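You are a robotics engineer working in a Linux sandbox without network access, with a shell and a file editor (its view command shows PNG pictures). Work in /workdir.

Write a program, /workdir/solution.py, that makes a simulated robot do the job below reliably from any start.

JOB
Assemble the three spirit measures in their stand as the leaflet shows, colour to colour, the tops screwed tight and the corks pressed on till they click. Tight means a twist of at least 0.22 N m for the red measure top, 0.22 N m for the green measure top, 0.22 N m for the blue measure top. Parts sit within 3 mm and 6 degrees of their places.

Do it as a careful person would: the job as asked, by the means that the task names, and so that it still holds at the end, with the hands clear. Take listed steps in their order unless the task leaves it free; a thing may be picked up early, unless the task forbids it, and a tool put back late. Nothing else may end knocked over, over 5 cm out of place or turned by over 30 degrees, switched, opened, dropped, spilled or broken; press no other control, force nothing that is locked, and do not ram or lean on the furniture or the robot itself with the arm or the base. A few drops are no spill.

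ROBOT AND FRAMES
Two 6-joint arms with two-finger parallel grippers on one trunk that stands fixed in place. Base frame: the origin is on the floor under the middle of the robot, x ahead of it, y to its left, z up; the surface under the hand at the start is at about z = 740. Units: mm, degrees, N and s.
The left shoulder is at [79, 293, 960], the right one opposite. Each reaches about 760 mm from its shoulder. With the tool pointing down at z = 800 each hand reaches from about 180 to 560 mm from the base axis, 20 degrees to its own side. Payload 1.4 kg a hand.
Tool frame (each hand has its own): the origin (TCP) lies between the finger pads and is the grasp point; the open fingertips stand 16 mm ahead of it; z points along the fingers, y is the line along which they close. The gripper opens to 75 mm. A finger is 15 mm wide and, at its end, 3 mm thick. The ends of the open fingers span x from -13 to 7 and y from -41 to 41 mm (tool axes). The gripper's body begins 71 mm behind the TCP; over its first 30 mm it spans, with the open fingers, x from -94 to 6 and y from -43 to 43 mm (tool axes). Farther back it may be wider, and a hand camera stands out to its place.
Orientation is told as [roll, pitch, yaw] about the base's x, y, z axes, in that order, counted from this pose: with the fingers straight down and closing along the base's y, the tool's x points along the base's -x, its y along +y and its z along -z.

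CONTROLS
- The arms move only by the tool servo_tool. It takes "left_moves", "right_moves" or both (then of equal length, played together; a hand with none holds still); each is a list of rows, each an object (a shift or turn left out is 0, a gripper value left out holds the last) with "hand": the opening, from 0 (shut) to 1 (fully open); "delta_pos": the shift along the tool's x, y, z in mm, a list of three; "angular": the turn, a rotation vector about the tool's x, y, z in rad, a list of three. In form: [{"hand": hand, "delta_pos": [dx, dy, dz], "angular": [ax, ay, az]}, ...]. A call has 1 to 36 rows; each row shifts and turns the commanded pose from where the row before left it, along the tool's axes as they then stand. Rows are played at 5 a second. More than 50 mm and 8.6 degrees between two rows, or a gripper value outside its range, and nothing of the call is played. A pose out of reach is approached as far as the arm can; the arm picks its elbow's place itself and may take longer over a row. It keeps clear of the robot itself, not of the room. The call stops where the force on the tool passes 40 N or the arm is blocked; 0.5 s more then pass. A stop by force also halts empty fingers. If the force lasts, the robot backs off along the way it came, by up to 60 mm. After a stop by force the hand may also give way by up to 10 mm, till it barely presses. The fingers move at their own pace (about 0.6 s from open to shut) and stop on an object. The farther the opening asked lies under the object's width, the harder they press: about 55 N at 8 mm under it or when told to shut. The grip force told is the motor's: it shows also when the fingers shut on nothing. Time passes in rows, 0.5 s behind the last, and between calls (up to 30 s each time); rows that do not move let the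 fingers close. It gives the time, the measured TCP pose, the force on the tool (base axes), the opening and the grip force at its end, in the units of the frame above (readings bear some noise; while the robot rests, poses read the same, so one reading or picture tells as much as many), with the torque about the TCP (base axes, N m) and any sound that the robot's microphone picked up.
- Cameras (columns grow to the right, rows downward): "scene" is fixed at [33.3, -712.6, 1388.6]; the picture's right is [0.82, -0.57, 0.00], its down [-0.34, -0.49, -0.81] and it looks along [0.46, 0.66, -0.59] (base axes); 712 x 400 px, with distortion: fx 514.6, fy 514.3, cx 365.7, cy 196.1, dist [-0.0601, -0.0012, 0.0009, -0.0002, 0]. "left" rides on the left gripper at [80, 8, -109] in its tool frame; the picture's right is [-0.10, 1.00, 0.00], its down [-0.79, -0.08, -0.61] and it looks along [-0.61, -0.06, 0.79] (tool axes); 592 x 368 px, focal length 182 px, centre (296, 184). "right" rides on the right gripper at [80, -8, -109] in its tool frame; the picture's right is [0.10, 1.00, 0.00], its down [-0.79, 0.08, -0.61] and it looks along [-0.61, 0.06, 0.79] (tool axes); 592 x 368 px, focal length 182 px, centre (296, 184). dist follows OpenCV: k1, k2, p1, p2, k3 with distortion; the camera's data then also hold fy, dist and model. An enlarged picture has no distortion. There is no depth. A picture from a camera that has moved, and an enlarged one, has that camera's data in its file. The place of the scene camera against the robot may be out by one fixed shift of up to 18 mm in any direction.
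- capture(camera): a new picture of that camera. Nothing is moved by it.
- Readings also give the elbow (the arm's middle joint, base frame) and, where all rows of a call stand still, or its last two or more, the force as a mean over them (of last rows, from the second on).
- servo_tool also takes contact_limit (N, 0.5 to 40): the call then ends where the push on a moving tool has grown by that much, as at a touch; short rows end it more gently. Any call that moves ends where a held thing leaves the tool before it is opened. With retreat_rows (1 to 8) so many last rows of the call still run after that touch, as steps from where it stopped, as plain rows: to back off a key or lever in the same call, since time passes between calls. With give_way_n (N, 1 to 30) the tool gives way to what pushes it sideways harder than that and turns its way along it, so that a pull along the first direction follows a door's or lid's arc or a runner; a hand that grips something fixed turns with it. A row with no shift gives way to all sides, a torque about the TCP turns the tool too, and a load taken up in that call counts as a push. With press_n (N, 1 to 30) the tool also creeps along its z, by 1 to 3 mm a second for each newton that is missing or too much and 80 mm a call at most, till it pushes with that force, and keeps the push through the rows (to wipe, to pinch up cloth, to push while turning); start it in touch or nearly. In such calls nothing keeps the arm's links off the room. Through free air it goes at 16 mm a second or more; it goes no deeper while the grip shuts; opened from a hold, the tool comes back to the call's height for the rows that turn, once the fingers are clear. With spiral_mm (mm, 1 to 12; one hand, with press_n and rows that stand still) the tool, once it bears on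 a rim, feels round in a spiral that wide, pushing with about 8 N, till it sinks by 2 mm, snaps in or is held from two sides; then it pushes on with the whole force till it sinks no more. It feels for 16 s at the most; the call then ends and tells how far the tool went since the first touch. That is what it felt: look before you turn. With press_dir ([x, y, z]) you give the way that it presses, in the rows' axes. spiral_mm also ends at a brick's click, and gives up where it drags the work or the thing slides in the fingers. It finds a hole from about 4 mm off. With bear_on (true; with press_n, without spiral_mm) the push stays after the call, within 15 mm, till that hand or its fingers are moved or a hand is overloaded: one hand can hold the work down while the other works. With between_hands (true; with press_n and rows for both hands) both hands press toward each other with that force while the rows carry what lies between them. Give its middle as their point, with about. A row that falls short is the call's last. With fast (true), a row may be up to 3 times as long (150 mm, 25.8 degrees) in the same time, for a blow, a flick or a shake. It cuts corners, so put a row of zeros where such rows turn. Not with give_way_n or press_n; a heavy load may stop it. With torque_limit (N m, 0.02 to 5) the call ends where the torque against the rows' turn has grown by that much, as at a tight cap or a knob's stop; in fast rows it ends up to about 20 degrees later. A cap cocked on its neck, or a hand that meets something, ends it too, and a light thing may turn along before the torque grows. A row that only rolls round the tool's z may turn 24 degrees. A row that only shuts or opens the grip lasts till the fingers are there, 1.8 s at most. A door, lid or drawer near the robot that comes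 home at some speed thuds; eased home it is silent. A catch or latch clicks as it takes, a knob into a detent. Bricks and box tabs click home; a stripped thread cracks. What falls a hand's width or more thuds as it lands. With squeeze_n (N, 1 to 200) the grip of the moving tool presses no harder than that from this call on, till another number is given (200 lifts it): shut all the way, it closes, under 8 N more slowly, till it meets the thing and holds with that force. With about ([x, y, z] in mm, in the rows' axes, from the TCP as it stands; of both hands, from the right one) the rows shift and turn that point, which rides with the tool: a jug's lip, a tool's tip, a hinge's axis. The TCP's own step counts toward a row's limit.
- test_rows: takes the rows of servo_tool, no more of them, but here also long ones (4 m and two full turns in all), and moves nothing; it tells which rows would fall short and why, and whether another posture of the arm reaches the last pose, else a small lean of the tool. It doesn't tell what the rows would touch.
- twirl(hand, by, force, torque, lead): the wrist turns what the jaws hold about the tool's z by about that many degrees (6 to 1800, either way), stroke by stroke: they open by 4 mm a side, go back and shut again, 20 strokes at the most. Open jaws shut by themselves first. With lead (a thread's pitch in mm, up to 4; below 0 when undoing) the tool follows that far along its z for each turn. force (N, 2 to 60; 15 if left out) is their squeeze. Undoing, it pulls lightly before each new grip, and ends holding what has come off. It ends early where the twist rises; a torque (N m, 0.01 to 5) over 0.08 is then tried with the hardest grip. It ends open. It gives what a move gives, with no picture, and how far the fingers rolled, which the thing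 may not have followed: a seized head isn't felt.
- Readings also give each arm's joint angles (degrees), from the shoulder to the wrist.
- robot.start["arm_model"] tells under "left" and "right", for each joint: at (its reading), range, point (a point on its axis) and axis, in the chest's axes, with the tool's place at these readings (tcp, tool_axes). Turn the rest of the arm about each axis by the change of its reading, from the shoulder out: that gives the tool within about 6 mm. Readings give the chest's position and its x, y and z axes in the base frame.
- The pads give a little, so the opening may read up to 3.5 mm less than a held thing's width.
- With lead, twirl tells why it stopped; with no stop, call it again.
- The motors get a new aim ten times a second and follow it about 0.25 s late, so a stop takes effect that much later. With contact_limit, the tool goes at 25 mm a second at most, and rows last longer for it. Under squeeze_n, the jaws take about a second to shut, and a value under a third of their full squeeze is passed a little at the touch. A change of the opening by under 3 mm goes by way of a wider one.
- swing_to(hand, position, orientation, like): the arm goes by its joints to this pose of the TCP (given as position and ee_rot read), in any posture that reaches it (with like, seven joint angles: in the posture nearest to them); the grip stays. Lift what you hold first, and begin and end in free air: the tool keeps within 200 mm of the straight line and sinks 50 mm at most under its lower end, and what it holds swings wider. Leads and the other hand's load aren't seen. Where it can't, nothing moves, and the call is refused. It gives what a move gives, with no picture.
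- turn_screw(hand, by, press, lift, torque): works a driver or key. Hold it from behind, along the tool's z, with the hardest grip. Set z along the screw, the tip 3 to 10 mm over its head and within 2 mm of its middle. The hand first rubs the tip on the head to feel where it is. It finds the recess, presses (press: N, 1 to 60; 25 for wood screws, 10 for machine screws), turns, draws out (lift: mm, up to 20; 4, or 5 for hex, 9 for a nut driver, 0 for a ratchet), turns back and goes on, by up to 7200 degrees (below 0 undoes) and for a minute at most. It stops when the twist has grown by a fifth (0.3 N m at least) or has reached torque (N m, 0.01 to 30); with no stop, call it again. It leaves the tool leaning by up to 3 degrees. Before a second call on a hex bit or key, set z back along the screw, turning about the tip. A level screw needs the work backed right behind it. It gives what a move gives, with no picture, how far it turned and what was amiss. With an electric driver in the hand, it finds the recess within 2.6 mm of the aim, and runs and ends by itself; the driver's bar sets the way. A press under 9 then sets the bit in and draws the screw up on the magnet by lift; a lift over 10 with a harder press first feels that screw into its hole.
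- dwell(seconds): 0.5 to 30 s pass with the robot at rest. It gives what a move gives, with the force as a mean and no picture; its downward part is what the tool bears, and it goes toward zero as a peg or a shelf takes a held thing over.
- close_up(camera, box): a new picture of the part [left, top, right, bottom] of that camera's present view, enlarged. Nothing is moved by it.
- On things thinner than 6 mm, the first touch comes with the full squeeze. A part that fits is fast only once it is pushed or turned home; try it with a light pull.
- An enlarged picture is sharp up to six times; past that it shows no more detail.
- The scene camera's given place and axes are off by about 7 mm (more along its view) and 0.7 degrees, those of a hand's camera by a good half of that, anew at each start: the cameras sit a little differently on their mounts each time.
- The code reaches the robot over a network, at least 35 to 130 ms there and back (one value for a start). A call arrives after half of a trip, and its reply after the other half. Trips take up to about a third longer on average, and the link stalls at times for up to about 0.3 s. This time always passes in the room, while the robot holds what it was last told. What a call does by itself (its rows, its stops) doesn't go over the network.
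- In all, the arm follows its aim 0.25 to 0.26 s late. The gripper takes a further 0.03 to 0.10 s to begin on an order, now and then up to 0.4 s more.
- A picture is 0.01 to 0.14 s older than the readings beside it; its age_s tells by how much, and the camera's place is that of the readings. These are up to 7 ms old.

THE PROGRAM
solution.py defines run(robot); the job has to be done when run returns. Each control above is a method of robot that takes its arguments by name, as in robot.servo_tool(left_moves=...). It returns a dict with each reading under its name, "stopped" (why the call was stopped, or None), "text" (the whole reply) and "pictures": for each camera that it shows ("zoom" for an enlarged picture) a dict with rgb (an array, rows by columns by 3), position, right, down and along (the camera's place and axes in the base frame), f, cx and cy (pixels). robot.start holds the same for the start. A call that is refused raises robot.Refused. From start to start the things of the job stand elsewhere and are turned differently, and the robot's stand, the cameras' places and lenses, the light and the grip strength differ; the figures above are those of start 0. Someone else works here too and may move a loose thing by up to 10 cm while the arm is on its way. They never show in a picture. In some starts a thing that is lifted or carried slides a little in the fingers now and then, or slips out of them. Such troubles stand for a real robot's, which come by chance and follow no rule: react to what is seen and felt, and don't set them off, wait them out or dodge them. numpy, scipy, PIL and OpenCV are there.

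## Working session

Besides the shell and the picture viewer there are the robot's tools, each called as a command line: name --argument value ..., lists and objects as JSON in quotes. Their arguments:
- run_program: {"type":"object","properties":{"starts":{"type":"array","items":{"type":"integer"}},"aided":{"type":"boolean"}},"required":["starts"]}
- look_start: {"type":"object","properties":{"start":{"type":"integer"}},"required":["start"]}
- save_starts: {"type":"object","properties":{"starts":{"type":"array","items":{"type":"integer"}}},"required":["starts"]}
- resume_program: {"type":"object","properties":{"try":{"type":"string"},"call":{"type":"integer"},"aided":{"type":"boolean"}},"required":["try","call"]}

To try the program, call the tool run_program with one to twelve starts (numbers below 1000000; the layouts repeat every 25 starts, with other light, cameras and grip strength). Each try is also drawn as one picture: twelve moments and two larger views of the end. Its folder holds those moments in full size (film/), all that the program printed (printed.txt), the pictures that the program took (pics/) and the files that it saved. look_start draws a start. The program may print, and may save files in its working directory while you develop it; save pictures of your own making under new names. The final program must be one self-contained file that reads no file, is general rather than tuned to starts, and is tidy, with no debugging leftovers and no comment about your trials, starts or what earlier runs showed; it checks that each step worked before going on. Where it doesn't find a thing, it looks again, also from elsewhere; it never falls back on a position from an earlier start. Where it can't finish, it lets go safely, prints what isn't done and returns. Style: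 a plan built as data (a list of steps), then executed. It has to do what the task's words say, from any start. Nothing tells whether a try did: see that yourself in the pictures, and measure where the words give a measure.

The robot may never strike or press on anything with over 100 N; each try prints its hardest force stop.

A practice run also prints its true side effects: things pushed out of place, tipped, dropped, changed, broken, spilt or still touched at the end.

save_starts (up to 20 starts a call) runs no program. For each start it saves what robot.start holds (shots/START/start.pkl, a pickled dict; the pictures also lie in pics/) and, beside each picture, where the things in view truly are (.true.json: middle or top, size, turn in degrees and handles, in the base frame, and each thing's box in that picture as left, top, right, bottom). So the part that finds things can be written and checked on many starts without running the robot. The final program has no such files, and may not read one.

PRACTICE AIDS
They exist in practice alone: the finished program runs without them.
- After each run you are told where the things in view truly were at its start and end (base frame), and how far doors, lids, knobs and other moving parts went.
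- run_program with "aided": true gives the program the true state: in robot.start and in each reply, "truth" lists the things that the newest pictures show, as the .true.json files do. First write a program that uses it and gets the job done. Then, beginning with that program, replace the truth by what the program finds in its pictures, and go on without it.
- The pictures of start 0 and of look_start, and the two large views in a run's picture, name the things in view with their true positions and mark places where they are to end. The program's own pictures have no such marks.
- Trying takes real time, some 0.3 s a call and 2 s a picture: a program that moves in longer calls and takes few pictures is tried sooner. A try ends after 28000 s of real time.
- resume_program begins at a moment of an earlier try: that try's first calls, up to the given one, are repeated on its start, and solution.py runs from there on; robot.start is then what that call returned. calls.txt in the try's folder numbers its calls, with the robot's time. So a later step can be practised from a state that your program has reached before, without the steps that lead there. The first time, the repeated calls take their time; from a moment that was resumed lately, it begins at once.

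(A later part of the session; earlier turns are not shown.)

run_program --starts '[0,3,4,5,7,8,9,10,11,14,16,19]'

```text
start 0: the program ran to its end; ended at 2289 s after 1621 calls; force stops 0; side effects: none; picture: runs/019_start0/film.png
truly, at the start (base frame, mm): red measure body middle [551.0, 147.0, 781.0], turned 62.0 degrees; valve spool middle [398.0, -37.0, 750.0], turned -161.0 degrees; short sight glass middle [299.0, 213.0, 758.0], turned 167.0 degrees; green measure body middle [444.0, 307.0, 788.0], turned 127.0 degrees; valve spool middle [434.0, 190.0, 750.0], turned 124.0 degrees; medium sight glass middle [321.0, -67.0, 764.0], turned -39.0 degrees; blue measure body middle [592.0, 253.0, 797.0], turned -84.0 degrees; valve spool middle [634.0, 13.0, 750.0], turned -103.0 degrees; tall sight glass middle [621.0, -103.0, 774.0], turned 26.0 degrees; red measure top middle [507.0, -350.0, 757.0], turned 80.0 degrees; red collared cork middle [673.0, -212.0, 754.0], turned 45.0 degrees; green measure top middle [583.0, -461.0, 757.0], turned 41.0 degrees; green collared cork middle [622.0, -297.0, 754.0], turned 148.0 degrees; blue measure top middle [396.0, -251.0, 757.0], turned -26.0 degrees; blue collared cork middle [274.0, -191.0, 754.0], turned -133.0 degrees
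truly, at the end (base frame, mm): red measure body middle [550.0, -45.0, 789.0], turned 88.0 degrees; valve spool middle [550.0, -140.0, 803.0], turned 169.0 degrees; short sight glass middle [550.0, -45.0, 806.0], turned 115.0 degrees; green measure body middle [550.0, -140.0, 796.0], turned 88.0 degrees; valve spool middle [550.0, -45.0, 803.0], turned 116.0 degrees; medium sight glass middle [550.0, -139.0, 812.0], turned -101.0 degrees; blue measure body middle [550.0, -235.0, 805.0], turned -92.0 degrees; valve spool middle [550.0, -235.0, 803.0], turned -104.0 degrees; tall sight glass middle [550.0, -235.0, 822.0], turned 15.0 degrees; red measure top middle [550.0, -45.0, 841.0], turned 155.0 degrees; red collared cork middle [550.0, -45.0, 852.0], turned 23.0 degrees; green measure top middle [550.0, -140.0, 854.0], turned 56.0 degrees; green collared cork middle [550.0, -140.0, 865.0], turned 172.0 degrees; blue measure top middle [550.0, -235.0, 873.0], turned -43.0 degrees; blue collared cork middle [550.0, -235.0, 884.0], turned 174.0 degrees; scrap tray middle [510.0, 715.0, 753.0], turned -90.0 degrees
The three measures are assembled.

start 3: the program ran to its end; ended at 2242 s after 1526 calls; force stops 0; side effects: none; picture: runs/019_start3/film.png
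truly, at the start (base frame, mm): red measure body middle [444.0, 65.0, 781.0], turned 53.0 degrees; valve spool middle [379.0, 123.0, 750.0], turned 97.0 degrees; short sight glass middle [275.0, 171.0, 758.0], turned 120.0 degrees; green measure body middle [496.0, 250.0, 788.0], turned -130.0 degrees; valve spool middle [620.0, -5.0, 750.0], turned 175.0 degrees; medium sight glass middle [480.0, 349.0, 764.0], turned -159.0 degrees; blue measure body middle [687.0, 173.0, 797.0], turned -116.0 degrees; valve spool middle [509.0, -374.0, 750.0], turned -152.0 degrees; tall sight glass middle [440.0, -161.0, 774.0], turned -67.0 degrees; red measure top middle [505.0, -437.0, 757.0], turned -136.0 degrees; red collared cork middle [632.0, -435.0, 754.0], turned 12.0 degrees; green measure top middle [627.0, -328.0, 757.0], turned -83.0 degrees; green collared cork middle [437.0, -491.0, 754.0], turned 40.0 degrees; blue measure top middle [591.0, -603.0, 757.0], turned 132.0 degrees; blue collared cork middle [633.0, -157.0, 754.0], turned -156.0 degrees; scrap tray middle [510.0, 715.0, 753.0], turned -90.0 degrees
truly, at the end (base frame, mm): red measure body middle [550.0, -45.0, 789.0], turned 88.0 degrees; valve spool middle [550.0, -45.0, 803.0], turned 74.0 degrees; short sight glass middle [550.0, -45.0, 806.0], turned 66.0 degrees; green measure body middle [550.0, -140.0, 796.0], turned -92.0 degrees; medium sight glass middle [550.0, -139.0, 812.0], turned 154.0 degrees; blue measure body middle [550.0, -234.0, 805.0], turned 88.0 degrees; valve spool middle [550.0, -234.0, 803.0], turned 154.0 degrees; tall sight glass middle [550.0, -234.0, 822.0], turned -83.0 degrees; red measure top middle [550.0, -45.0, 841.0], turned -110.0 degrees; red collared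 cork middle [550.0, -45.0, 852.0], turned 57.0 degrees; green measure top middle [550.0, -140.0, 854.0], turned -90.0 degrees; green collared cork middle [550.0, -140.0, 865.0], turned 85.0 degrees; blue measure top middle [550.0, -234.0, 873.0], turned 154.0 degrees; blue collared cork middle [550.0, -234.0, 884.0], turned -163.0 degrees; scrap tray middle [510.0, 715.0, 753.0], turned -90.0 degrees
The three measures are assembled.

start 4: the program ran to its end; ended at 2081 s after 1439 calls; force stops 0; side effects: none; picture: runs/019_start4/film.png
truly, at the start (base frame, mm): red measure body middle [627.0, 93.0, 781.0], turned 127.0 degrees; valve spool middle [669.0, -15.0, 750.0], turned 59.0 degrees; short sight glass middle [615.0, 223.0, 758.0], turned -180.0 degrees; green measure body middle [483.0, 394.0, 788.0], turned 130.0 degrees; valve spool middle [471.0, 46.0, 750.0], turned 142.0 degrees; medium sight glass middle [301.0, -99.0, 764.0], turned 23.0 degrees; blue measure body middle [400.0, 239.0, 797.0], turned 144.0 degrees; valve spool middle [628.0, -87.0, 750.0], turned -165.0 degrees; tall sight glass middle [460.0, 152.0, 774.0], turned 61.0 degrees; red measure top middle [501.0, -331.0, 757.0], turned 9.0 degrees; red collared cork middle [737.0, -369.0, 754.0], turned -118.0 degrees; green measure top middle [444.0, -521.0, 757.0], turned -130.0 degrees; green collared cork middle [364.0, -114.0, 754.0], turned 5.0 degrees; blue measure top middle [601.0, -446.0, 757.0], turned 156.0 degrees; blue collared cork middle [355.0, -217.0, 754.0], turned 151.0 degrees
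truly, at the end (base frame, mm): red measure body middle [550.0, 5.0, 789.0], turned 89.0 degrees; valve spool middle [550.0, -89.0, 803.0], turned 71.0 degrees; short sight glass middle [550.0, 5.0, 806.0], turned 149.0 degrees; green measure body middle [550.0, -90.0, 796.0], turned 88.0 degrees; valve spool middle [549.0, 5.0, 803.0], turned 106.0 degrees; medium sight glass middle [550.0, -90.0, 812.0], turned -96.0 degrees; blue measure body middle [550.0, -185.0, 805.0], turned 88.0 degrees; valve spool middle [551.0, -185.0, 803.0], turned -159.0 degrees; tall sight glass middle [550.0, -185.0, 822.0], turned 29.0 degrees; red measure top middle [550.0, 5.0, 841.0], turned 45.0 degrees; red collared cork middle [550.0, 5.0, 852.0], turned -96.0 degrees; green measure top middle [550.0, -90.0, 854.0], turned -109.0 degrees; green collared cork middle [550.0, -90.0, 865.0], turned -3.0 degrees; blue measure top middle [550.0, -185.0, 873.0], turned 166.0 degrees; blue collared cork middle [550.0, -185.0, 884.0], turned 122.0 degrees
The three measures are assembled.

start 5: the program ran to its end; ended at 2140 s after 1466 calls; force stops 0; side effects: none; picture: runs/019_start5/film.png
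truly, at the start (base frame, mm): red measure body middle [503.0, 406.0, 781.0], turned -31.0 degrees; valve spool middle [669.0, 192.0, 750.0], turned 44.0 degrees; short sight glass middle [560.0, 564.0, 758.0], turned -56.0 degrees; green measure body middle [619.0, 384.0, 788.0], turned -98.0 degrees; valve spool middle [404.0, 115.0, 750.0], turned -22.0 degrees; medium sight glass middle [646.0, 280.0, 764.0], turned 134.0 degrees; blue measure body middle [444.0, 202.0, 797.0], turned -97.0 degrees; valve spool middle [656.0, -131.0, 750.0], turned 66.0 degrees; tall sight glass middle [544.0, 259.0, 774.0], turned 70.0 degrees; red measure top middle [521.0, -469.0, 757.0], turned -178.0 degrees; red collared cork middle [490.0, -260.0, 754.0], turned 131.0 degrees; green measure top middle [637.0, 53.0, 757.0], turned -155.0 degrees; green collared cork middle [364.0, 13.0, 754.0], turned -43.0 degrees; blue measure top middle [753.0, -220.0, 757.0], turned -94.0 degrees; blue collared cork middle [516.0, -171.0, 754.0], turned 80.0 degrees; pink pane middle [424.0, -728.0, 750.0], turned -54.0 degrees
truly, at the end (base frame, mm): red measure body middle [550.0, 156.0, 789.0], turned -91.0 degrees; valve spool middle [550.0, 61.0, 803.0], turned 14.0 degrees; short sight glass middle [549.0, 156.0, 806.0], turned -102.0 degrees; green measure body middle [550.0, 60.0, 796.0], turned -91.0 degrees; valve spool middle [550.0, 156.0, 803.0], turned -8.0 degrees; medium sight glass middle [550.0, 61.0, 812.0], turned 114.0 degrees; blue measure body middle [550.0, -35.0, 805.0], turned -92.0 degrees; valve spool middle [550.0, -34.0, 803.0], turned 80.0 degrees; tall sight glass middle [550.0, -34.0, 822.0], turned 37.0 degrees; red measure top middle [550.0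, 156.0, 841.0], turned -90.0 degrees; red collared cork middle [550.0, 156.0, 852.0], turned -177.0 degrees; green measure top middle [550.0, 60.0, 854.0], turned 169.0 degrees; green collared cork middle [550.0, 60.0, 865.0], turned -27.0 degrees; blue measure top middle [550.0, -35.0, 873.0], turned -97.0 degrees; blue collared cork middle [550.0, -35.0, 884.0], turned 97.0 degrees; teal pane middle [519.0, -730.0, 750.0], turned -120.0 degrees
The three measures are assembled.

start 7: the program ran to its end; ended at 2309 s after 1601 calls; force stops 0; side effects: none; picture: runs/019_start7/film.png
truly, at the start (base frame, mm): red measure body middle [398.0, 134.0, 781.0], turned 102.0 degrees; valve spool middle [503.0, 194.0, 750.0], turned 23.0 degrees; short sight glass middle [459.0, -48.0, 758.0], turned -45.0 degrees; green measure body middle [761.0, 261.0, 788.0], turned -165.0 degrees; valve spool middle [446.0, -167.0, 750.0], turned 136.0 degrees; medium sight glass middle [383.0, -71.0, 764.0], turned -114.0 degrees; blue measure body middle [580.0, 166.0, 797.0], turned 171.0 degrees; valve spool middle [667.0, -216.0, 750.0], turned -79.0 degrees; tall sight glass middle [568.0, 293.0, 774.0], turned -82.0 degrees; red measure top middle [482.0, -525.0, 757.0], turned 178.0 degrees; red collared cork middle [386.0, -233.0, 754.0], turned 116.0 degrees; green measure top middle [544.0, -337.0, 757.0], turned 4.0 degrees; green collared cork middle [614.0, -142.0, 754.0], turned -82.0 degrees; blue measure top middle [460.0, -266.0, 757.0], turned -67.0 degrees; blue collared cork middle [603.0, -22.0, 754.0], turned 135.0 degrees; scrap tray middle [510.0, 765.0, 753.0], turned -90.0 degrees
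truly, at the end (base frame, mm): red measure body middle [550.0, 5.0, 789.0], turned 88.0 degrees; short sight glass middle [550.0, 5.0, 806.0], turned -71.0 degrees; valve spool middle [550.0, -90.0, 803.0], turned 134.0 degrees; medium sight glass middle [550.0, -90.0, 812.0], turned -106.0 degrees; blue measure body middle [550.0, -185.0, 805.0], turned 89.0 degrees; valve spool middle [550.0, -185.0, 803.0], turned -72.0 degrees; tall sight glass middle [550.0, -185.0, 822.0], turned -151.0 degrees; green measure top middle [550.0, -90.0, 854.0], turned 30.0 degrees; green collared cork middle [550.0, -90.0, 865.0], turned -58.0 degrees; blue measure top middle [550.0, -185.0, 873.0], turned -74.0 degrees; blue collared cork middle [550.0, -185.0, 884.0], turned 53.0 degrees; scrap tray middle [510.0, 765.0, 753.0], turned -90.0 degrees
The three measures are assembled.

start 8: the program ran to its end; ended at 2116 s after 1466 calls; force stops 0; side effects: none; picture: runs/019_start8/film.png
truly, at the start (base frame, mm): red measure body middle [697.0, 389.0, 781.0], turned -118.0 degrees; valve spool middle [652.0, 69.0, 750.0], turned 151.0 degrees; short sight glass middle [473.0, 217.0, 758.0], turned 91.0 degrees; green measure body middle [320.0, 464.0, 788.0], turned -86.0 degrees; valve spool middle [394.0, 339.0, 750.0], turned -83.0 degrees; medium sight glass middle [413.0, 400.0, 764.0], turned -151.0 degrees; blue measure body middle [487.0, 319.0, 797.0], turned -41.0 degrees; valve spool middle [447.0, 25.0, 750.0], turned 172.0 degrees; tall sight glass middle [325.0, 129.0, 774.0], turned -58.0 degrees; red measure top middle [613.0, -188.0, 757.0], turned -47.0 degrees; red collared cork middle [424.0, 134.0, 754.0], turned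 -101.0 degrees; green measure top middle [484.0, -367.0, 757.0], turned 13.0 degrees; green collared cork middle [384.0, -190.0, 754.0], turned -95.0 degrees; blue measure top middle [449.0, -72.0, 757.0], turned -28.0 degrees; blue collared cork middle [460.0, -266.0, 754.0], turned 170.0 degrees; pink pane middle [424.0, -728.0, 750.0], turned -54.0 degrees
truly, at the end (base frame, mm): red measure body middle [550.0, 155.0, 789.0], turned -92.0 degrees; short sight glass middle [550.0, 155.0, 806.0], turned 90.0 degrees; green measure body middle [550.0, 60.0, 796.0], turned -92.0 degrees; valve spool middle [550.0, 155.0, 803.0], turned -159.0 degrees; medium sight glass middle [550.0, 60.0, 812.0], turned 157.0 degrees; blue measure body middle [550.0, -35.0, 805.0], turned -92.0 degrees; valve spool middle [550.0, 60.0, 803.0], turned -159.0 degrees; tall sight glass middle [550.0, -35.0, 822.0], turned -103.0 degrees; red measure top middle [550.0, 155.0, 841.0], turned 13.0 degrees; red collared cork middle [550.0, 155.0, 852.0], turned -91.0 degrees; green measure top middle [550.0, 60.0, 854.0], turned 22.0 degrees; green collared cork middle [550.0, 60.0, 865.0], turned -64.0 degrees; blue measure top middle [550.0, -35.0, 873.0], turned -29.0 degrees; blue collared cork middle [550.0, -35.0, 884.0], turned -165.0 degrees; pink pane middle [424.0, -728.0, 750.0], turned -54.0 degrees; teal pane middle [519.0, -730.0, 750.0], turned -120.0 degrees
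The three measures are assembled.

start 9: the program ran to its end; ended at 3824 s after 2610 calls; force stops 0; side effects: none; picture: runs/019_start9/film.png
truly, at the start (base frame, mm): red measure body middle [472.0, 236.0, 781.0], turned 111.0 degrees; valve spool middle [392.0, 136.0, 750.0], turned -88.0 degrees; short sight glass middle [457.0, 495.0, 758.0], turned -41.0 degrees; green measure body middle [555.0, 417.0, 788.0], turned -17.0 degrees; valve spool middle [333.0, -233.0, 750.0], turned -11.0 degrees; medium sight glass middle [431.0, 344.0, 764.0], turned 123.0 degrees; blue measure body middle [432.0, -8.0, 797.0], turned 27.0 degrees; valve spool middle [617.0, 93.0, 750.0], turned 119.0 degrees; tall sight glass middle [571.0, 216.0, 774.0], turned 1.0 degrees; red measure top middle [661.0, -382.0, 757.0], turned 168.0 degrees; red collared cork middle [382.0, -153.0, 754.0], turned 145.0 degrees; green measure top middle [250.0, -312.0, 757.0], turned -43.0 degrees; green collared cork middle [421.0, -245.0, 754.0], turned 91.0 degrees; blue measure top middle [631.0, -98.0, 757.0], turned -178.0 degrees; blue collared cork middle [541.0, -279.0, 754.0], turned -172.0 degrees; pink pane middle [424.0, -778.0, 750.0], turned -54.0 degrees
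truly, at the end (base frame, mm): red measure body middle [549.0, 106.0, 789.0], turned 90.0 degrees; valve spool middle [550.0, 106.0, 803.0], turned -84.0 degrees; short sight glass middle [550.0, 106.0, 806.0], turned -92.0 degrees; green measure body middle [550.0, 10.0, 796.0], turned -92.0 degrees; valve spool middle [550.0, -85.0, 803.0], turned 0.0 degrees; medium sight glass middle [550.0, 10.0, 812.0], turned 79.0 degrees; blue measure body middle [550.0, -85.0, 805.0], turned 89.0 degrees; valve spool middle [550.0, 10.0, 803.0], turned 91.0 degrees; tall sight glass middle [550.0, -85.0, 822.0], turned -27.0 degrees; red measure top middle [366.0, -42.0, 757.0], turned 15.0 degrees; red collared cork middle [382.0, -153.0, 754.0], turned 145.0 degrees; green measure top middle [550.0, 10.0, 854.0], turned -15.0 degrees; green collared cork middle [550.0, 10.0, 865.0], turned 116.0 degrees; blue measure top middle [428.0, -378.0, 757.0], turned 103.0 degrees; blue collared cork middle [541.0, -279.0, 754.0], turned -172.0 degrees; pink pane middle [424.0, -778.0, 750.0], turned -54.0 degrees
Not done: fitting the top of the red measure (no good grip on the red top was found).
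Not done: screwing the red top tight (an earlier step failed).
Not done: fitting the top of the blue measure (no good grip on the blue top was found).
Not done: screwing the blue top tight (an earlier step failed).
Not done: fitting the cork of the red measure (an earlier step failed).
Not done: fitting the cork of the blue measure (an earlier step failed).
Not done: checking the red measure (an earlier step failed).
Not done: checking the blue measure (an earlier step failed).

start 10: the program ran to its end; ended at 2246 s after 1546 calls; force stops 0; side effects: none; picture: runs/019_start10/film.png
truly, at the start (base frame, mm): red measure body middle [671.0, 274.0, 781.0], turned -31.0 degrees; valve spool middle [459.0, -273.0, 750.0], turned 16.0 degrees; short sight glass middle [259.0, -38.0, 758.0], turned 175.0 degrees; green measure body middle [397.0, 167.0, 788.0], turned -147.0 degrees; valve spool middle [452.0, -220.0, 750.0], turned 132.0 degrees; medium sight glass middle [438.0, -37.0, 764.0], turned -79.0 degrees; blue measure body middle [448.0, 309.0, 797.0], turned -39.0 degrees; valve spool middle [382.0, 31.0, 750.0], turned 152.0 degrees; tall sight glass middle [649.0, 78.0, 774.0], turned -59.0 degrees; red measure top middle [614.0, -337.0, 757.0], turned 102.0 degrees; red collared cork middle [466.0, -140.0, 754.0], turned 52.0 degrees; green measure top middle [421.0, -412.0, 757.0], turned 11.0 degrees; green collared cork middle [341.0, -182.0, 754.0], turned 120.0 degrees; blue measure top middle [646.0, -80.0, 757.0], turned -17.0 degrees; blue collared cork middle [656.0, -151.0, 754.0], turned -35.0 degrees
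truly, at the end (base frame, mm): valve spool middle [550.0, -185.0, 803.0], turned 29.0 degrees; short sight glass middle [550.0, 4.0, 806.0], turned -141.0 degrees; green measure body middle [550.0, -90.0, 796.0], turned 88.0 degrees; valve spool middle [550.0, -90.0, 803.0], turned 153.0 degrees; medium sight glass middle [550.0, -90.0, 812.0], turned -79.0 degrees; blue measure body middle [550.0, -185.0, 805.0], turned -92.0 degrees; valve spool middle [550.0, 5.0, 803.0], turned 156.0 degrees; tall sight glass middle [549.0, -185.0, 822.0], turned -92.0 degrees; red measure top middle [550.0, 5.0, 841.0], turned 120.0 degrees; red collared cork middle [550.0, 5.0, 852.0], turned 82.0 degrees; green measure top middle [550.0, -90.0, 854.0], turned 15.0 degrees; green collared cork middle [550.0, -90.0, 865.0], turned 121.0 degrees; blue measure top middle [550.0, -185.0, 873.0], turned -12.0 degrees; blue collared cork middle [550.0, -185.0, 884.0], turned -33.0 degrees
The three measures are assembled.

start 11: the program ran to its end; ended at 2563 s after 1678 calls; force stops 0; side effects: none; picture: runs/019_start11/film.png
truly, at the start (base frame, mm): red measure body middle [604.0, 421.0, 781.0], turned 36.0 degrees; valve spool middle [548.0, 73.0, 750.0], turned -71.0 degrees; short sight glass middle [467.0, 380.0, 758.0], turned -89.0 degrees; green measure body middle [437.0, 229.0, 788.0], turned 4.0 degrees; valve spool middle [460.0, -329.0, 750.0], turned -100.0 degrees; medium sight glass middle [680.0, -34.0, 764.0], turned -65.0 degrees; blue measure body middle [465.0, 68.0, 797.0], turned 77.0 degrees; valve spool middle [510.0, -426.0, 750.0], turned 108.0 degrees; tall sight glass middle [659.0, 186.0, 774.0], turned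 95.0 degrees; red measure top middle [263.0, -190.0, 757.0], turned 91.0 degrees; red collared cork middle [396.0, -279.0, 754.0], turned -43.0 degrees; green measure top middle [688.0, -112.0, 757.0], turned 76.0 degrees; green collared cork middle [508.0, -222.0, 754.0], turned 92.0 degrees; blue measure top middle [417.0, -157.0, 757.0], turned -16.0 degrees; blue collared cork middle [707.0, -512.0, 754.0], turned -71.0 degrees
truly, at the end (base frame, mm): red measure body middle [600.0, 6.0, 789.0], turned -91.0 degrees; valve spool middle [599.0, 6.0, 803.0], turned -54.0 degrees; short sight glass middle [600.0, 5.0, 806.0], turned -128.0 degrees; green measure body middle [600.0, -90.0, 796.0], turned -92.0 degrees; valve spool middle [600.0, -184.0, 803.0], turned -78.0 degrees; medium sight glass middle [600.0, -90.0, 812.0], turned -65.0 degrees; blue measure body middle [600.0, -184.0, 805.0], turned 88.0 degrees; valve spool middle [600.0, -90.0, 803.0], turned 146.0 degrees; tall sight glass middle [600.0, -184.0, 822.0], turned 35.0 degrees; red measure top middle [600.0, 6.0, 841.0], turned 117.0 degrees; red collared cork middle [600.0, 6.0, 852.0], turned -26.0 degrees; green measure top middle [600.0, -90.0, 854.0], turned 67.0 degrees; green collared cork middle [600.0, -90.0, 865.0], turned 107.0 degrees; blue measure top middle [600.0, -184.0, 873.0], turned -41.0 degrees; blue collared cork middle [600.0, -184.0, 884.0], turned -49.0 degrees
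The three measures are assembled.

start 14: the program ran to its end; ended at 841 s after 566 calls; force stops 0; side effects: w top35 is still touched; picture: runs/019_start14/film.png
truly, at the start (base frame, mm): red measure body middle [484.0, 318.0, 781.0], turned 165.0 degrees; valve spool middle [451.0, -57.0, 750.0], turned -58.0 degrees; short sight glass middle [283.0, 134.0, 758.0], turned 99.0 degrees; green measure body middle [577.0, 319.0, 788.0], turned -46.0 degrees; valve spool middle [245.0, 285.0, 750.0], turned 11.0 degrees; medium sight glass middle [632.0, 170.0, 764.0], turned -102.0 degrees; blue measure body middle [369.0, 29.0, 797.0], turned 94.0 degrees; valve spool middle [400.0, -275.0, 750.0], turned 173.0 degrees; tall sight glass middle [565.0, 224.0, 774.0], turned -169.0 degrees; red measure top middle [372.0, -425.0, 757.0], turned 106.0 degrees; red collared cork middle [629.0, -125.0, 754.0], turned 102.0 degrees; green measure top middle [382.0, -116.0, 757.0], turned 142.0 degrees; green collared cork middle [597.0, -378.0, 754.0], turned -159.0 degrees; blue measure top middle [645.0, -9.0, 757.0], turned -151.0 degrees; blue collared cork middle [454.0, -360.0, 754.0], turned -97.0 degrees
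truly, at the end (base frame, mm): red measure body middle [550.0, 105.0, 789.0], turned 92.0 degrees; valve spool middle [551.0, -86.0, 803.0], turned -67.0 degrees; short sight glass middle [283.0, 134.0, 758.0], turned 99.0 degrees; green measure body middle [393.0, -103.0, 862.0], turned -112.0 degrees; valve spool middle [198.0, 220.0, 750.0], turned 13.0 degrees; medium sight glass middle [394.0, -105.0, 878.0], turned -141.0 degrees; blue measure body middle [551.0, -86.0, 805.0], turned 90.0 degrees; valve spool middle [394.0, -104.0, 869.0], turned 174.0 degrees; tall sight glass middle [551.0, -86.0, 822.0], turned 159.0 degrees; red measure top middle [372.0, -425.0, 757.0], turned 106.0 degrees; red collared cork middle [629.0, -125.0, 754.0], turned 102.0 degrees; green measure top middle [397.0, -110.0, 923.0], turned 144.0 degrees; green collared cork middle [597.0, -378.0, 754.0], turned -159.0 degrees; blue measure top middle [492.0, -248.0, 757.0], turned -159.0 degrees; blue collared cork middle [454.0, -360.0, 754.0], turned -97.0 degrees; pink pane middle [424.0, -778.0, 750.0], turned -54.0 degrees
Not done: fitting the spool of the red measure (the spool for the red measure cannot be reached).
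Not done: fitting the glass of the red measure (an earlier step failed).
Not done: fitting the top of the red measure (an earlier step failed).
Not done: screwing the red top tight (an earlier step failed).
Not done: fitting the top of the green measure (the green glass is not seen in its place).
Not done: screwing the green top tight (an earlier step failed).
Not done: fitting the top of the blue measure (there is no place to set the green top down).
Not done: screwing the blue top tight (an earlier step failed).
Not done: fitting the cork of the red measure (an earlier step failed).
Not done: fitting the cork of the green measure (an earlier step failed).
Not done: fitting the cork of the blue measure (an earlier step failed).
Not done: checking the red measure (an earlier step failed).
Not done: checking the green measure (an earlier step failed).
Not done: checking the blue measure (an earlier step failed).
Not done: taking the hands away (there is no place to set the green top down).

start 16: the program ran to its end; ended at 2713 s after 1628 calls; force stops 0; side effects: none; picture: runs/019_start16/film.png
truly, at the start (base frame, mm): red measure body middle [475.0, 521.0, 781.0], turned 87.0 degrees; valve spool middle [564.0, 334.0, 750.0], turned -32.0 degrees; short sight glass middle [599.0, 247.0, 758.0], turned -43.0 degrees; green measure body middle [498.0, 404.0, 788.0], turned -136.0 degrees; valve spool middle [470.0, 167.0, 750.0], turned 1.0 degrees; medium sight glass middle [640.0, 126.0, 764.0], turned -59.0 degrees; blue measure body middle [401.0, 310.0, 797.0], turned -22.0 degrees; valve spool middle [424.0, 199.0, 750.0], turned 158.0 degrees; tall sight glass middle [338.0, 167.0, 774.0], turned -165.0 degrees; red measure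 top middle [244.0, -281.0, 757.0], turned -158.0 degrees; red collared cork middle [447.0, -213.0, 754.0], turned 62.0 degrees; green measure top middle [321.0, -76.0, 757.0], turned 54.0 degrees; green collared cork middle [376.0, -446.0, 754.0], turned -155.0 degrees; blue measure top middle [664.0, 4.0, 757.0], turned 84.0 degrees; blue collared cork middle [475.0, 105.0, 754.0], turned 114.0 degrees; scrap tray middle [510.0, 865.0, 753.0], turned -90.0 degrees
truly, at the end (base frame, mm): red measure body middle [550.0, 106.0, 789.0], turned 88.0 degrees; short sight glass middle [550.0, 106.0, 806.0], turned -62.0 degrees; valve spool middle [550.0, -84.0, 803.0], turned -14.0 degrees; medium sight glass middle [640.0, 126.0, 764.0], turned -59.0 degrees; blue measure body middle [550.0, -84.0, 805.0], turned -92.0 degrees; valve spool middle [550.0, 106.0, 803.0], turned 140.0 degrees; tall sight glass middle [550.0, -85.0, 822.0], turned 143.0 degrees; red measure top middle [550.0, 106.0, 841.0], turned -113.0 degrees; red collared cork middle [550.0, 106.0, 852.0], turned 99.0 degrees; green measure top middle [321.0, -76.0, 757.0], turned 54.0 degrees; green collared cork middle [376.0, -446.0, 754.0], turned -155.0 degrees; blue measure top middle [550.0, -84.0, 873.0], turned 34.0 degrees; blue collared cork middle [550.0, -84.0, 884.0], turned 127.0 degrees; pink pane middle [424.0, -778.0, 750.0], turned -54.0 degrees
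Not done: fitting the body of the green measure (the green body was not found).
Not done: fitting the spool of the green measure (an earlier step failed).
Not done: fitting the glass of the green measure (an earlier step failed).
Not done: fitting the top of the green measure (an earlier step failed).
Not done: screwing the green top tight (an earlier step failed).
Not done: fitting the cork of the green measure (an earlier step failed).
Not done: checking the green measure (an earlier step failed).

start 19: the program ran to its end; ended at 2163 s after 1514 calls; force stops 0; side effects: none; picture: runs/019_start19/film.png
truly, at the start (base frame, mm): red measure body middle [706.0, 215.0, 781.0], turned -151.0 degrees; valve spool middle [648.0, -212.0, 750.0], turned -109.0 degrees; short sight glass middle [458.0, 111.0, 758.0], turned -101.0 degrees; green measure body middle [437.0, 21.0, 788.0], turned -120.0 degrees; valve spool middle [572.0, 87.0, 750.0], turned -93.0 degrees; medium sight glass middle [370.0, 190.0, 764.0], turned 82.0 degrees; blue measure body middle [436.0, -115.0, 797.0], turned 112.0 degrees; valve spool middle [286.0, 0.0, 750.0], turned -46.0 degrees; tall sight glass middle [497.0, 231.0, 774.0], turned 2.0 degrees; red measure top middle [640.0, -425.0, 757.0], turned 154.0 degrees; red collared cork middle [325.0, -82.0, 754.0], turned -28.0 degrees; green measure top middle [407.0, -365.0, 757.0], turned 93.0 degrees; green collared cork middle [240.0, -306.0, 754.0], turned -104.0 degrees; blue measure top middle [481.0, -586.0, 757.0], turned -173.0 degrees; blue collared cork middle [627.0, -262.0, 754.0], turned 26.0 degrees; scrap tray middle [510.0, 715.0, 753.0], turned -90.0 degrees
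truly, at the end (base frame, mm): red measure body middle [550.0, -45.0, 789.0], turned 88.0 degrees; valve spool middle [550.0, -235.0, 803.0], turned -118.0 degrees; short sight glass middle [550.0, -45.0, 806.0], turned -127.0 degrees; green measure body middle [550.0, -140.0, 796.0], turned -92.0 degrees; valve spool middle [550.0, -140.0, 803.0], turned -118.0 degrees; medium sight glass middle [550.0, -140.0, 812.0], turned 42.0 degrees; blue measure body middle [550.0, -235.0, 805.0], turned 88.0 degrees; valve spool middle [549.0, -45.0, 803.0], turned -72.0 degrees; tall sight glass middle [550.0, -235.0, 822.0], turned -92.0 degrees; red measure top middle [550.0, -45.0, 841.0], turned 149.0 degrees; red collared cork middle [550.0, -45.0, 852.0], turned -38.0 degrees; green measure top middle [550.0, -140.0, 854.0], turned 82.0 degrees; green collared cork middle [550.0, -140.0, 865.0], turned -6.0 degrees; blue measure top middle [550.0, -235.0, 873.0], turned -147.0 degrees; blue collared cork middle [550.0, -235.0, 884.0], turned 23.0 degrees; scrap tray middle [510.0, 715.0, 753.0], turned -90.0 degrees
The three measures are assembled.
```

```bash
cd /workdir; python3 st.py 019 | cut -c1-520 | head -48
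```

```text
019_start0 miss:gbody(0.0,0.7) miss:gbody(-0.7,0.2) miss:gbody(0.7,0.6) <the green body does not go all the way down 357.3> <the green body does not go all the way down 414.2> miss:gbody(0.0,-0.5) miss:rglass(0.0,-0.5) miss:rglass(-0.7,-0.9) miss:rglass(0.7,-0.9) miss:rglass(0.0,-1.2) <the green glass does not go all the way down 916.5> miss:gglass(0.0,-0.6) miss:bglass(0.0,1.4) miss:bglass(-0.7,0.4) miss:bglass(0.7,1.5) miss:bglass(0.0,-0.2) T1072:0.50/-0.2 T990:0.51/-0.5 T990:0.46/-0.4 <the fingers missed the red
019_start10 <the green glass is not seen where it was 730.2> miss:gglass(0.0,0.2) <the green glass does not go all the way down 820.7> T1072:0.53/-0.3 T1072:0.53/-0.2 T990:0.49/-0.3 END 2246.2 1546
019_start11 miss:rtop(0.0,-0.6) T1102:0.55/-0.1 T1080:0.49/-0.1 T1072:0.52/-0.2 END 2562.7 1678
019_start14 miss:bbody(0.0,3.0) <the spool for the red measure is not seen where it w> <the spool for the red measure cannot be reached 407.> <the spool for the red measure cannot be reached 416.> <the spool for the red measure cannot be reached 424.> <the spool for the red measure cannot be reached 432.> <the spool for the red measure cannot be reached 439.> <the green glass is not seen in its place 734.0> <the green glass is not seen in its place 741.4> <the green glass is not seen in its place 749.2> <the green 
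019_start16 <the arm was stopped (stopped in row 11 (left hand):> <the green body was not found 528.7> <the green body was not found 770.4> <the green body was not found 1012.4> <the green body was not found 1254.2> <the green body was not found 1496.1> miss:bglass(0.0,1.2) <the blue glass does not sit in its place 1808.0> T1072:0.55/-0.3 T990:0.98/-0.4 END 2712.5 1628
019_start19 <the fingers missed the spool for the blue measure 17> <the spool for the blue measure is not seen where it> miss:bbody(0.0,-0.2) miss:rglass(0.0,-0.7) <the blue glass does not sit in its place 904.4> T1072:0.48/-0.2 T1072:0.44/-0.2 T1072:0.51/-0.3 END 2162.7 1514
019_start3 miss:bglass(0.0,0.9) <the blue glass does not sit in its place 882.4> T1072:0.53/-0.2 T990:0.43/-0.4 T990:0.47/-0.3 END 2242.1 1526
019_start4 <the green glass does not sit in its place 692.4> T990:0.58/-0.0 T990:0.70/-0.2 T990:0.49/-0.5 <the arm was stopped (stopped in row 11 (right hand):> END 2080.9 1439
019_start5 T1072:0.47/-0.2 miss:gtop(0.0,0.7) T990:0.42/-0.2 T1072:0.44/-0.3 END 2140.2 1466
019_start7 miss:gbody(0.0,0.8) miss:gbody(-0.7,1.0) miss:bspool(0.0,-0.6) miss:gglass(0.0,-0.9) <the green glass does not go all the way down 845.1> <the green glass does not go all the way down 885.2> T1072:0.54/-0.2 T990:0.42/-0.5 T990:0.44/-0.7 END 2309.3 1601
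019_start8 miss:gglass(0.0,-0.4) miss:gglass(-0.7,-1.5) miss:gglass(0.7,0.2) miss:gglass(0.0,0.1) <the blue glass is not seen where it was 713.0> miss:bglass(0.0,-0.6) miss:bglass(-0.7,-0.8) miss:bglass(0.7,-0.4) T990:0.48/-0.5 T990:0.85/-0.2 T990:0.48/-0.3 END 2115.6 1466
019_start9 miss:gbody(0.0,-0.5) <no good grip on the red top was found 995.0> <no good grip on the red top was found 1201.7> <no good grip on the red top was found 1414.9> <no good grip on the red top was found 1620.5> <no good grip on the red top was found 1821.2> <no good grip on the red top was found 2022.4> <the green top is not seen where it was 2038.7> T1072:0.53/-0.4 <no good grip on the blue top was found 2739.8> <no good grip on the blue top was found 2935.5> <no good grip on the blue top was found 3136.6>
aligns body 46 [1.   2.   3.   4.75 5.  ]
aligns cork 30 [2. 2. 3. 5. 6.]
aligns glass 59 [1. 1. 2. 5. 7.]
aligns spool 35 [2. 2. 3. 5. 5.]
aligns top 32 [1.   2.   3.   4.45 7.  ]
grip off body 42 [0.18 0.4  1.23 2.73 5.32]
grip off cork 40 [0.28 0.56 1.57 3.67 7.35]
grip off glass 40 [ 0.21  0.33  1.42  4.99 11.85]
grip off spool 38 [0.16 0.39 1.36 2.8  4.77]
grip off top 112 [0.16 0.41 1.16 2.52 5.59]
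in body 46 0.80
in cork 30 1.00
in glass 59 0.64
in spool 35 0.97
in top 32 0.94
sits r body 35 [0.15 0.18 0.59 1.16 1.33]
sits r cork 93 [0.02 0.04 0.24 1.39 6.17]
sits r glass 40 [0.04 0.11 0.51 1.56 1.93]
sits r spool 34 [0.24 0.29 0.51 0.69 0.87]
sits r top 30 [0.15 0.17 0.34 1.12 2.84]
sits tilt body 35 [0.   0.17 0.3  0.5  0.8 ]
sits tilt cork 93 [0.  0.  0.2 1.1 2.6]
sits tilt glass 40 [0.1 0.1 0.5 0.9 1.3]
sits tilt spool 34 [0.   0.1  0.15 0.3  0.4 ]
sits tilt top 30 [0.1 0.1 0.2 0.3 0.3]
sits z body 35 [-0.77 -0.53 -0.03  0.29  0.61]
sits z cork 93 [-2.21 -0.66  0.19  0.71  2.02]
sits z glass 40 [-1.95 -1.14  0.17  2.41  4.01]
sits z spool 34 [-0.09 -0.05  0.04  0.19  0.49]
sits z top 30 [3.21 3.23 3.48 3.54 3.62]
sup FIT body body 266 [0.53 0.55 0.64 0.72 0.77]
sup FIT cork body 31 [0.38 0.41 0.47 0.58 0.6 ]
sup FIT cork cork 227 [0.49 0.58 0.73 0.81 0.84]
sup FIT cork top 227 [0.48 0.51 0.66 0.82 0.87]
sup FIT glass body 347 [0.39 0.42 0.53 0.67 0.77]
sup FIT glass glass 348 [0.39 0.56 0.7  0.78 0.81]
```

```bash
cd /workdir; grep -H "SLID\|STOPPED\|SWING\|HEARD" runs/019*/out.txt | grep -v "snap" | sed 's/runs.019_start//; s/.out.txt//' | cut -c1-190 | head -70
```

```text
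0:  SLID green body [-2.51 -1.54  0.81] [ 0.06  0.65 -0.36] 388.7
0:  SLID green body [ 2.54  1.61 -0.87] [-0.12 -0.49  0.51] 447.5
0:  SLID green body [-2.56 -1.65  0.85] [ 0.05  0.57 -0.41] 451.4
10:  SLID red glass [ 0.14  0.25 -4.96] [ 0.3  -0.33 -0.01] 692.0
14:  SLID green top [-1.65  1.87  1.03] [11.18 10.21  0.21] 779.7
14:STOPPED stopped in row 25 (left hand): the arm was blocked; the commanded pose is now the measured one [-0.3, 0.4, 1.6]
14:  SLID green top [-1.87  2.37  1.48] [12.86  9.79  0.5 ] 795.8
14:STOPPED stopped in row 24 (left hand): the arm was blocked; the commanded pose is now the measured one [-1.1, 1.7, 0.3]
16:STOPPED stopped in row 11 (left hand): the held thing left the tool; the commanded pose is now the measured one [0.4, 0.6, 0.2]
16:  SLID blue glass [ 0.52  0.9  -3.65] [ 1.2  -0.66  0.02] 1778.8
16:  SLID blue cork [-0.98 -0.64 -1.94] [-3.52  0.64  0.02] 2648.6
4:  SLID green glass [-0.39  0.47 -4.42] [ 0.77  0.62 -0.  ] 659.5
4:  SLID blue glass [-0.04  0.61 -4.1 ] [ 0.49  0.07 -0.01] 733.6
4:HEARD thud 1979.7
4:STOPPED stopped in row 11 (right hand): the held thing left the tool; the commanded pose is now the measured one [0.9, 0.4, 1.6]
7:  SLID green body [ 0.3  -0.24 -3.28] [ 0.33 -0.09  1.43] 370.6
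8:  SLID red top [-0.27 -0.29 -5.06] [-1.9   0.18  0.01] 902.2
```

```bash
cd /workdir; awk '/CHECKPOINT.*top., .green/{p=1} p' runs/019_start14/out.txt | head -48 | cut -c1-150; echo ......; grep -n "spool for the red" runs/019_start14/out.txt | head -8 | cut -c1-160
```

```text
CHECKPOINT 462 fit ('top', 'green') trims 89
PICK green top left merit 12.8 [ 375.88 -125.3   739.53] lean 34  679.2
   see green top sup 0.76 237 [ 0.98 -1.13 -1.1 ] [-0.23  0.15  0.06]
  off [  0.05  -6.43 -43.38]
   see green top sup 0.72 297 [-1.55 -0.45 -0.36] [ 0.14  0.03 -0.05]
  off [ -2.65  -2.39 -13.1 ]
   see green top sup 0.67 318 [ 0.35 -0.04  0.1 ] [-0.09 -0.01  0.03]
  off [ 2.02 -0.29  1.64]
  gripped 40.9 32.7 [-0.38  0.34 -0.14]
   see green top sup 0.57 285 [0.01 0.13 0.03] [ 0.01  0.02 -0.  ]
FIT green top 698.3
   see green glass sup 0.69 509 [ 0.11  0.35 -1.05] [-0.39  0.03  0.04]
   rod sup 0.62 44 [-0.33 -0.23 -0.  ] ray [ 0.69 -0.47 -0.56]
   see green top sup 0.56 285 [ 0.11 -0.14 -0.06] [-0.06 -0.01  0.  ]
   see green glass sup 0.69 508 [-0.04  0.35 -1.12] [-0.39  0.03  0.04]
  align [ 4.84 -2.71] gap 27.4 [-0.31 -0.01 -0.03]
   see green top sup 0.57 285 [-0.06  0.1   0.03] [ 0.07 -0.07 -0.  ]
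   see green glass sup 0.58 391 [0.22 0.27 4.32] [-0.1  -0.25 -0.01]
  align [-1.08  0.14] gap -3.4 [-0.12 -0.16  0.49]
   see green top sup 0.57 285 [-0.03  0.04  0.  ] [ 0.03  0.   -0.  ]
   see green glass sup 0.56 398 [-0.91  0.25 10.59] [-0.09  0.1   0.02]
  align [-1.    0.06] gap -3.4 [-0.16 -0.17 -0.84]
   see green top sup 0.64 285 [ 0.06 -0.05 -0.02] [ 0.01 -0.03 -0.  ]
   see green glass sup 0.18 489 [-1.07 -0.57  1.15] [-0.17  0.34  0.05]
TROUBLE the green glass is not seen in its place 734.0
CHECKPOINT 511 fit ('top', 'green') trims 113
FIT green top 738.8
   see green glass sup 0.17 561 [-1.89  1.58  8.48] [-0.23  0.06  0.02]
TROUBLE the green glass is not seen in its place 741.4
CHECKPOINT 515 fit ('top', 'green') trims 113
FIT green top 745.9
   see green glass sup 0.32 337 [ 0.02  1.56 -6.26] [ 0.17 -0.27 -0.04]
TROUBLE the green glass is not seen in its place 749.2
CHECKPOINT 519 fit ('top', 'green') trims 113
FIT green top 753.6
   see green glass sup 0.13 520 [-1.22  1.32  9.22] [-0.1  -0.08  0.  ]
TROUBLE the green glass is not seen in its place 756.0
CHECKPOINT 523 fit ('top', 'green') trims 113
FIT green top 760.2
   see green glass sup 0.14 483 [-5.63  1.5  -5.22] [-0.26 -0.49 -0.03]
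TROUBLE the green glass is not seen in its place 762.8
CHECKPOINT 527 fit ('top', 'green') trims 113
FIT green top 767.2
   see green glass sup 0.14 373 [-0.29  2.26 -6.03] [ 0.04 -0.16 -0.02]
TROUBLE the green glass is not seen in its place 770.6
CHECKPOINT 531 fit ('top', 'blue') trims 113
SET DOWN green top [ 380. -100.  740.] merit 12.7 774.8
   see green top sup 0.15 278 [ 1.39 -2.1   2.53] [ 0.79  2.29 -0.69]
......
21:  scan spool for the red measure [246.62 278.7  740.35] sup 0.80 146 None -0
153:PICK spool for the red measure left merit 13.2 [246.62 278.7  740.35] lean 22  323.9
154:   see spool for the red measure sup 0.02 264 [ 1.8  -2.78  0.53] [ 0.02  0.02 -0.  ]
155:TROUBLE the spool for the red measure is not seen where it was 398.9
157:  scan spool for the red measure [197.92 215.76 739.91] sup 0.85 141 None -0
158:TROUBLE the spool for the red measure cannot be reached 407.7
160:TROUBLE the spool for the red measure cannot be reached 416.3
162:TROUBLE the spool for the red measure cannot be reached 424.4
```

```bash
cd /workdir; awk '/CHECKPOINT.*top., .red/{p=1} p' runs/019_start9/out.txt | grep -v "  off" | head -24 | cut -c1-150; grep "^cal" runs/019_start9/out.txt; echo .....; awk '/CHECKPOINT.*body., .green/{p=1} p' runs/019_start16/out.txt | head -16 | cut -c1-170;  echo ....; grep -B8 -A14 "HEARD thud" runs/019_start4/out.txt | cut -c1-170
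```

```text
CHECKPOINT 549 fit ('top', 'red') trims 133
PICK red top right merit 13.0 [ 687.07 -350.72  737.02] lean 46 staging 607.7
   see red top sup 0.83 263 [ 3.77 -0.75 -2.94] [-0.15  0.15  0.07]
   see red top sup 0.73 348 [ 0.16  0.3  -0.43] [ 0.02 -0.02 -0.01]
   see red top sup 0.71 341 [-0.08  0.4  -0.64] [ 0.08  0.01 -0.05]
  gripped 14.9 34.8 [ 0.43  0.21 -0.09]
   see red top sup 0.74 319 [-0.36  0.08 -0.57] [ 0.05 -0.   -0.  ]
SET DOWN red top [380. -20. 740.] merit 13.1 802.5
   see red top sup 0.68 315 [-0.06  0.06 -0.01] [ 0.09  0.09 -0.  ]
  down [-1.66 -3.21 -2.47]
   see red top sup 0.68 348 [-0.09  0.14 -2.8 ] [-0.22  0.68  0.  ]
PICK red top right merit 13.0 [378.26 -23.07 734.74] lean 46 staging 824.5
   see red top sup 0.82 273 [ 1.06 -0.34  0.83] [-0.07 -0.05  0.05]
   see red top sup 0.71 346 [-0.48  0.03 -0.17] [-0.01  0.02 -0.  ]
   see red top sup 0.72 354 [-0.07  0.24 -0.79] [ 0.05 -0.03 -0.02]
  gripped 14.9 33.7 [ 0.89 -0.04  0.07]
   see red top sup 0.62 314 [-0.14 -0.11 -0.13] [ 0.09 -0.09 -0.  ]
SET DOWN red top [380. -20. 740.] merit 13.1 841.5
   see red top sup 0.73 310 [-0.08  0.01 -0.04] [-0.07  0.16  0.  ]
  down [-3.08 -2.75 -3.74]
   see red top sup 0.70 352 [-0.52 -0.84 -1.5 ] [-0.26  0.62 -0.  ]
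PICK red top right merit 13.0 [376.4  -23.59 734.76] lean 46 staging 856.7
   see red top sup 0.82 274 [ 0.82 -0.37  1.16] [-0.05 -0.07  0.05]
   see red top sup 0.74 343 [-0.2   0.31 -0.54] [ 0.04  0.08 -0.04]
cal [ 9.4  37.75 -0.48  3.26] [ 4.38 -0.42  1.38  1.38  2.56 -0.62 -8.25 -0.23  5.88 -0.29 -0.55 -0.16] [ 2.79  0.08 -0.65 -4.64  0.64  2.18  4.59  1.21 -0.13 -0.24  0.23  0.06] 76.3
.....
CHECKPOINT 148 fit ('body', 'green') trims 20
PICK green body left merit 14.0 [507.14 397.43 739.76] lean 34  262.3
   see green body sup 0.62 177 [ 2.5  -0.2  -2.59] [-1.32 -0.34 -0.21]
  off [  0.08  -2.6  -60.37]
   see green body sup 0.57 206 [ 1.02 -0.15 -1.4 ] [0.56 0.04 0.42]
  off [  1.32  -2.57 -11.23]
   see green body sup 0.55 213 [ 0.21 -0.32  0.07] [ 0.27 -0.13  0.15]
  off [ 1.65 -1.42  2.65]
  gripped 6.5 44.6 [0.29 0.12 0.31]
   see green body sup 0.59 218 [ 0.23  0.87 -0.42] [ 0.51 -0.41  0.06]
FIT green body 284.4
STOPPED stopped in row 11 (left hand): the held thing left the tool; the commanded pose is now the measured one [0.4, 0.6, 0.2]
TROUBLE the arm was stopped (stopped in row 11 (left hand): the held thing left the tool; the commanded pose is now the measured one) 287.8
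CHECKPOINT 166 fit ('body', 'green') trims 23
TROUBLE the green body was not found 528.7
CHECKPOINT 287 fit ('body', 'green') trims 23
....
  off [ -1.94  -1.88 -41.96]
   see blue cork sup 0.77 397 [-0.73  0.05 -0.39] [ 0.02  0.13 -0.04]
  off [ -1.97   0.14 -10.57]
   see blue cork sup 0.70 409 [-0.39  0.44  0.03] [ 0.1   0.11 -0.07]
  off [-0.32  1.76  0.91]
  gripped 23.8 27.6 [ 1.46  0.36 -0.08]
   see blue cork sup 0.80 329 [ 0.1   0.03 -0.19] [ 0.04  0.07 -0.  ]
FIT blue cork 1976.7
HEARD thud 1979.7
STOPPED stopped in row 11 (right hand): the held thing left the tool; the commanded pose is now the measured one [0.9, 0.4, 1.6]
TROUBLE the arm was stopped (stopped in row 11 (right hand): the held thing left the tool; the commanded pose is now the measured one) 1979.7
CHECKPOINT 1372 fit ('cork', 'blue') trims 261
  scan blue cork [ 399.25 -244.99  737.74] sup 0.86 209 blue 0
PICK blue cork right merit 13.9 [ 399.25 -244.99  737.74] lean 28  1987.0
   see blue cork sup 0.85 353 [-0.42 -1.8  -0.91] [-0.25  0.33  0.06]
  off [  1.09  -1.78 -38.74]
   see blue cork sup 0.75 425 [-0.94 -0.   -0.5 ] [-0.07  0.23  0.  ]
  off [ 0.46  0.05 -9.61]
   see blue cork sup 0.69 437 [-0.25  0.01  0.11] [ 0.  0. -0.]
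  off [1.33 0.24 1.  ]
  gripped 24.0 28.2 [1.2  0.22 1.16]
   see blue cork sup 0.79 360 [ 0.15  0.07 -0.04] [ 0.02 -0.04 -0.  ]
FIT blue cork 2003.4
```

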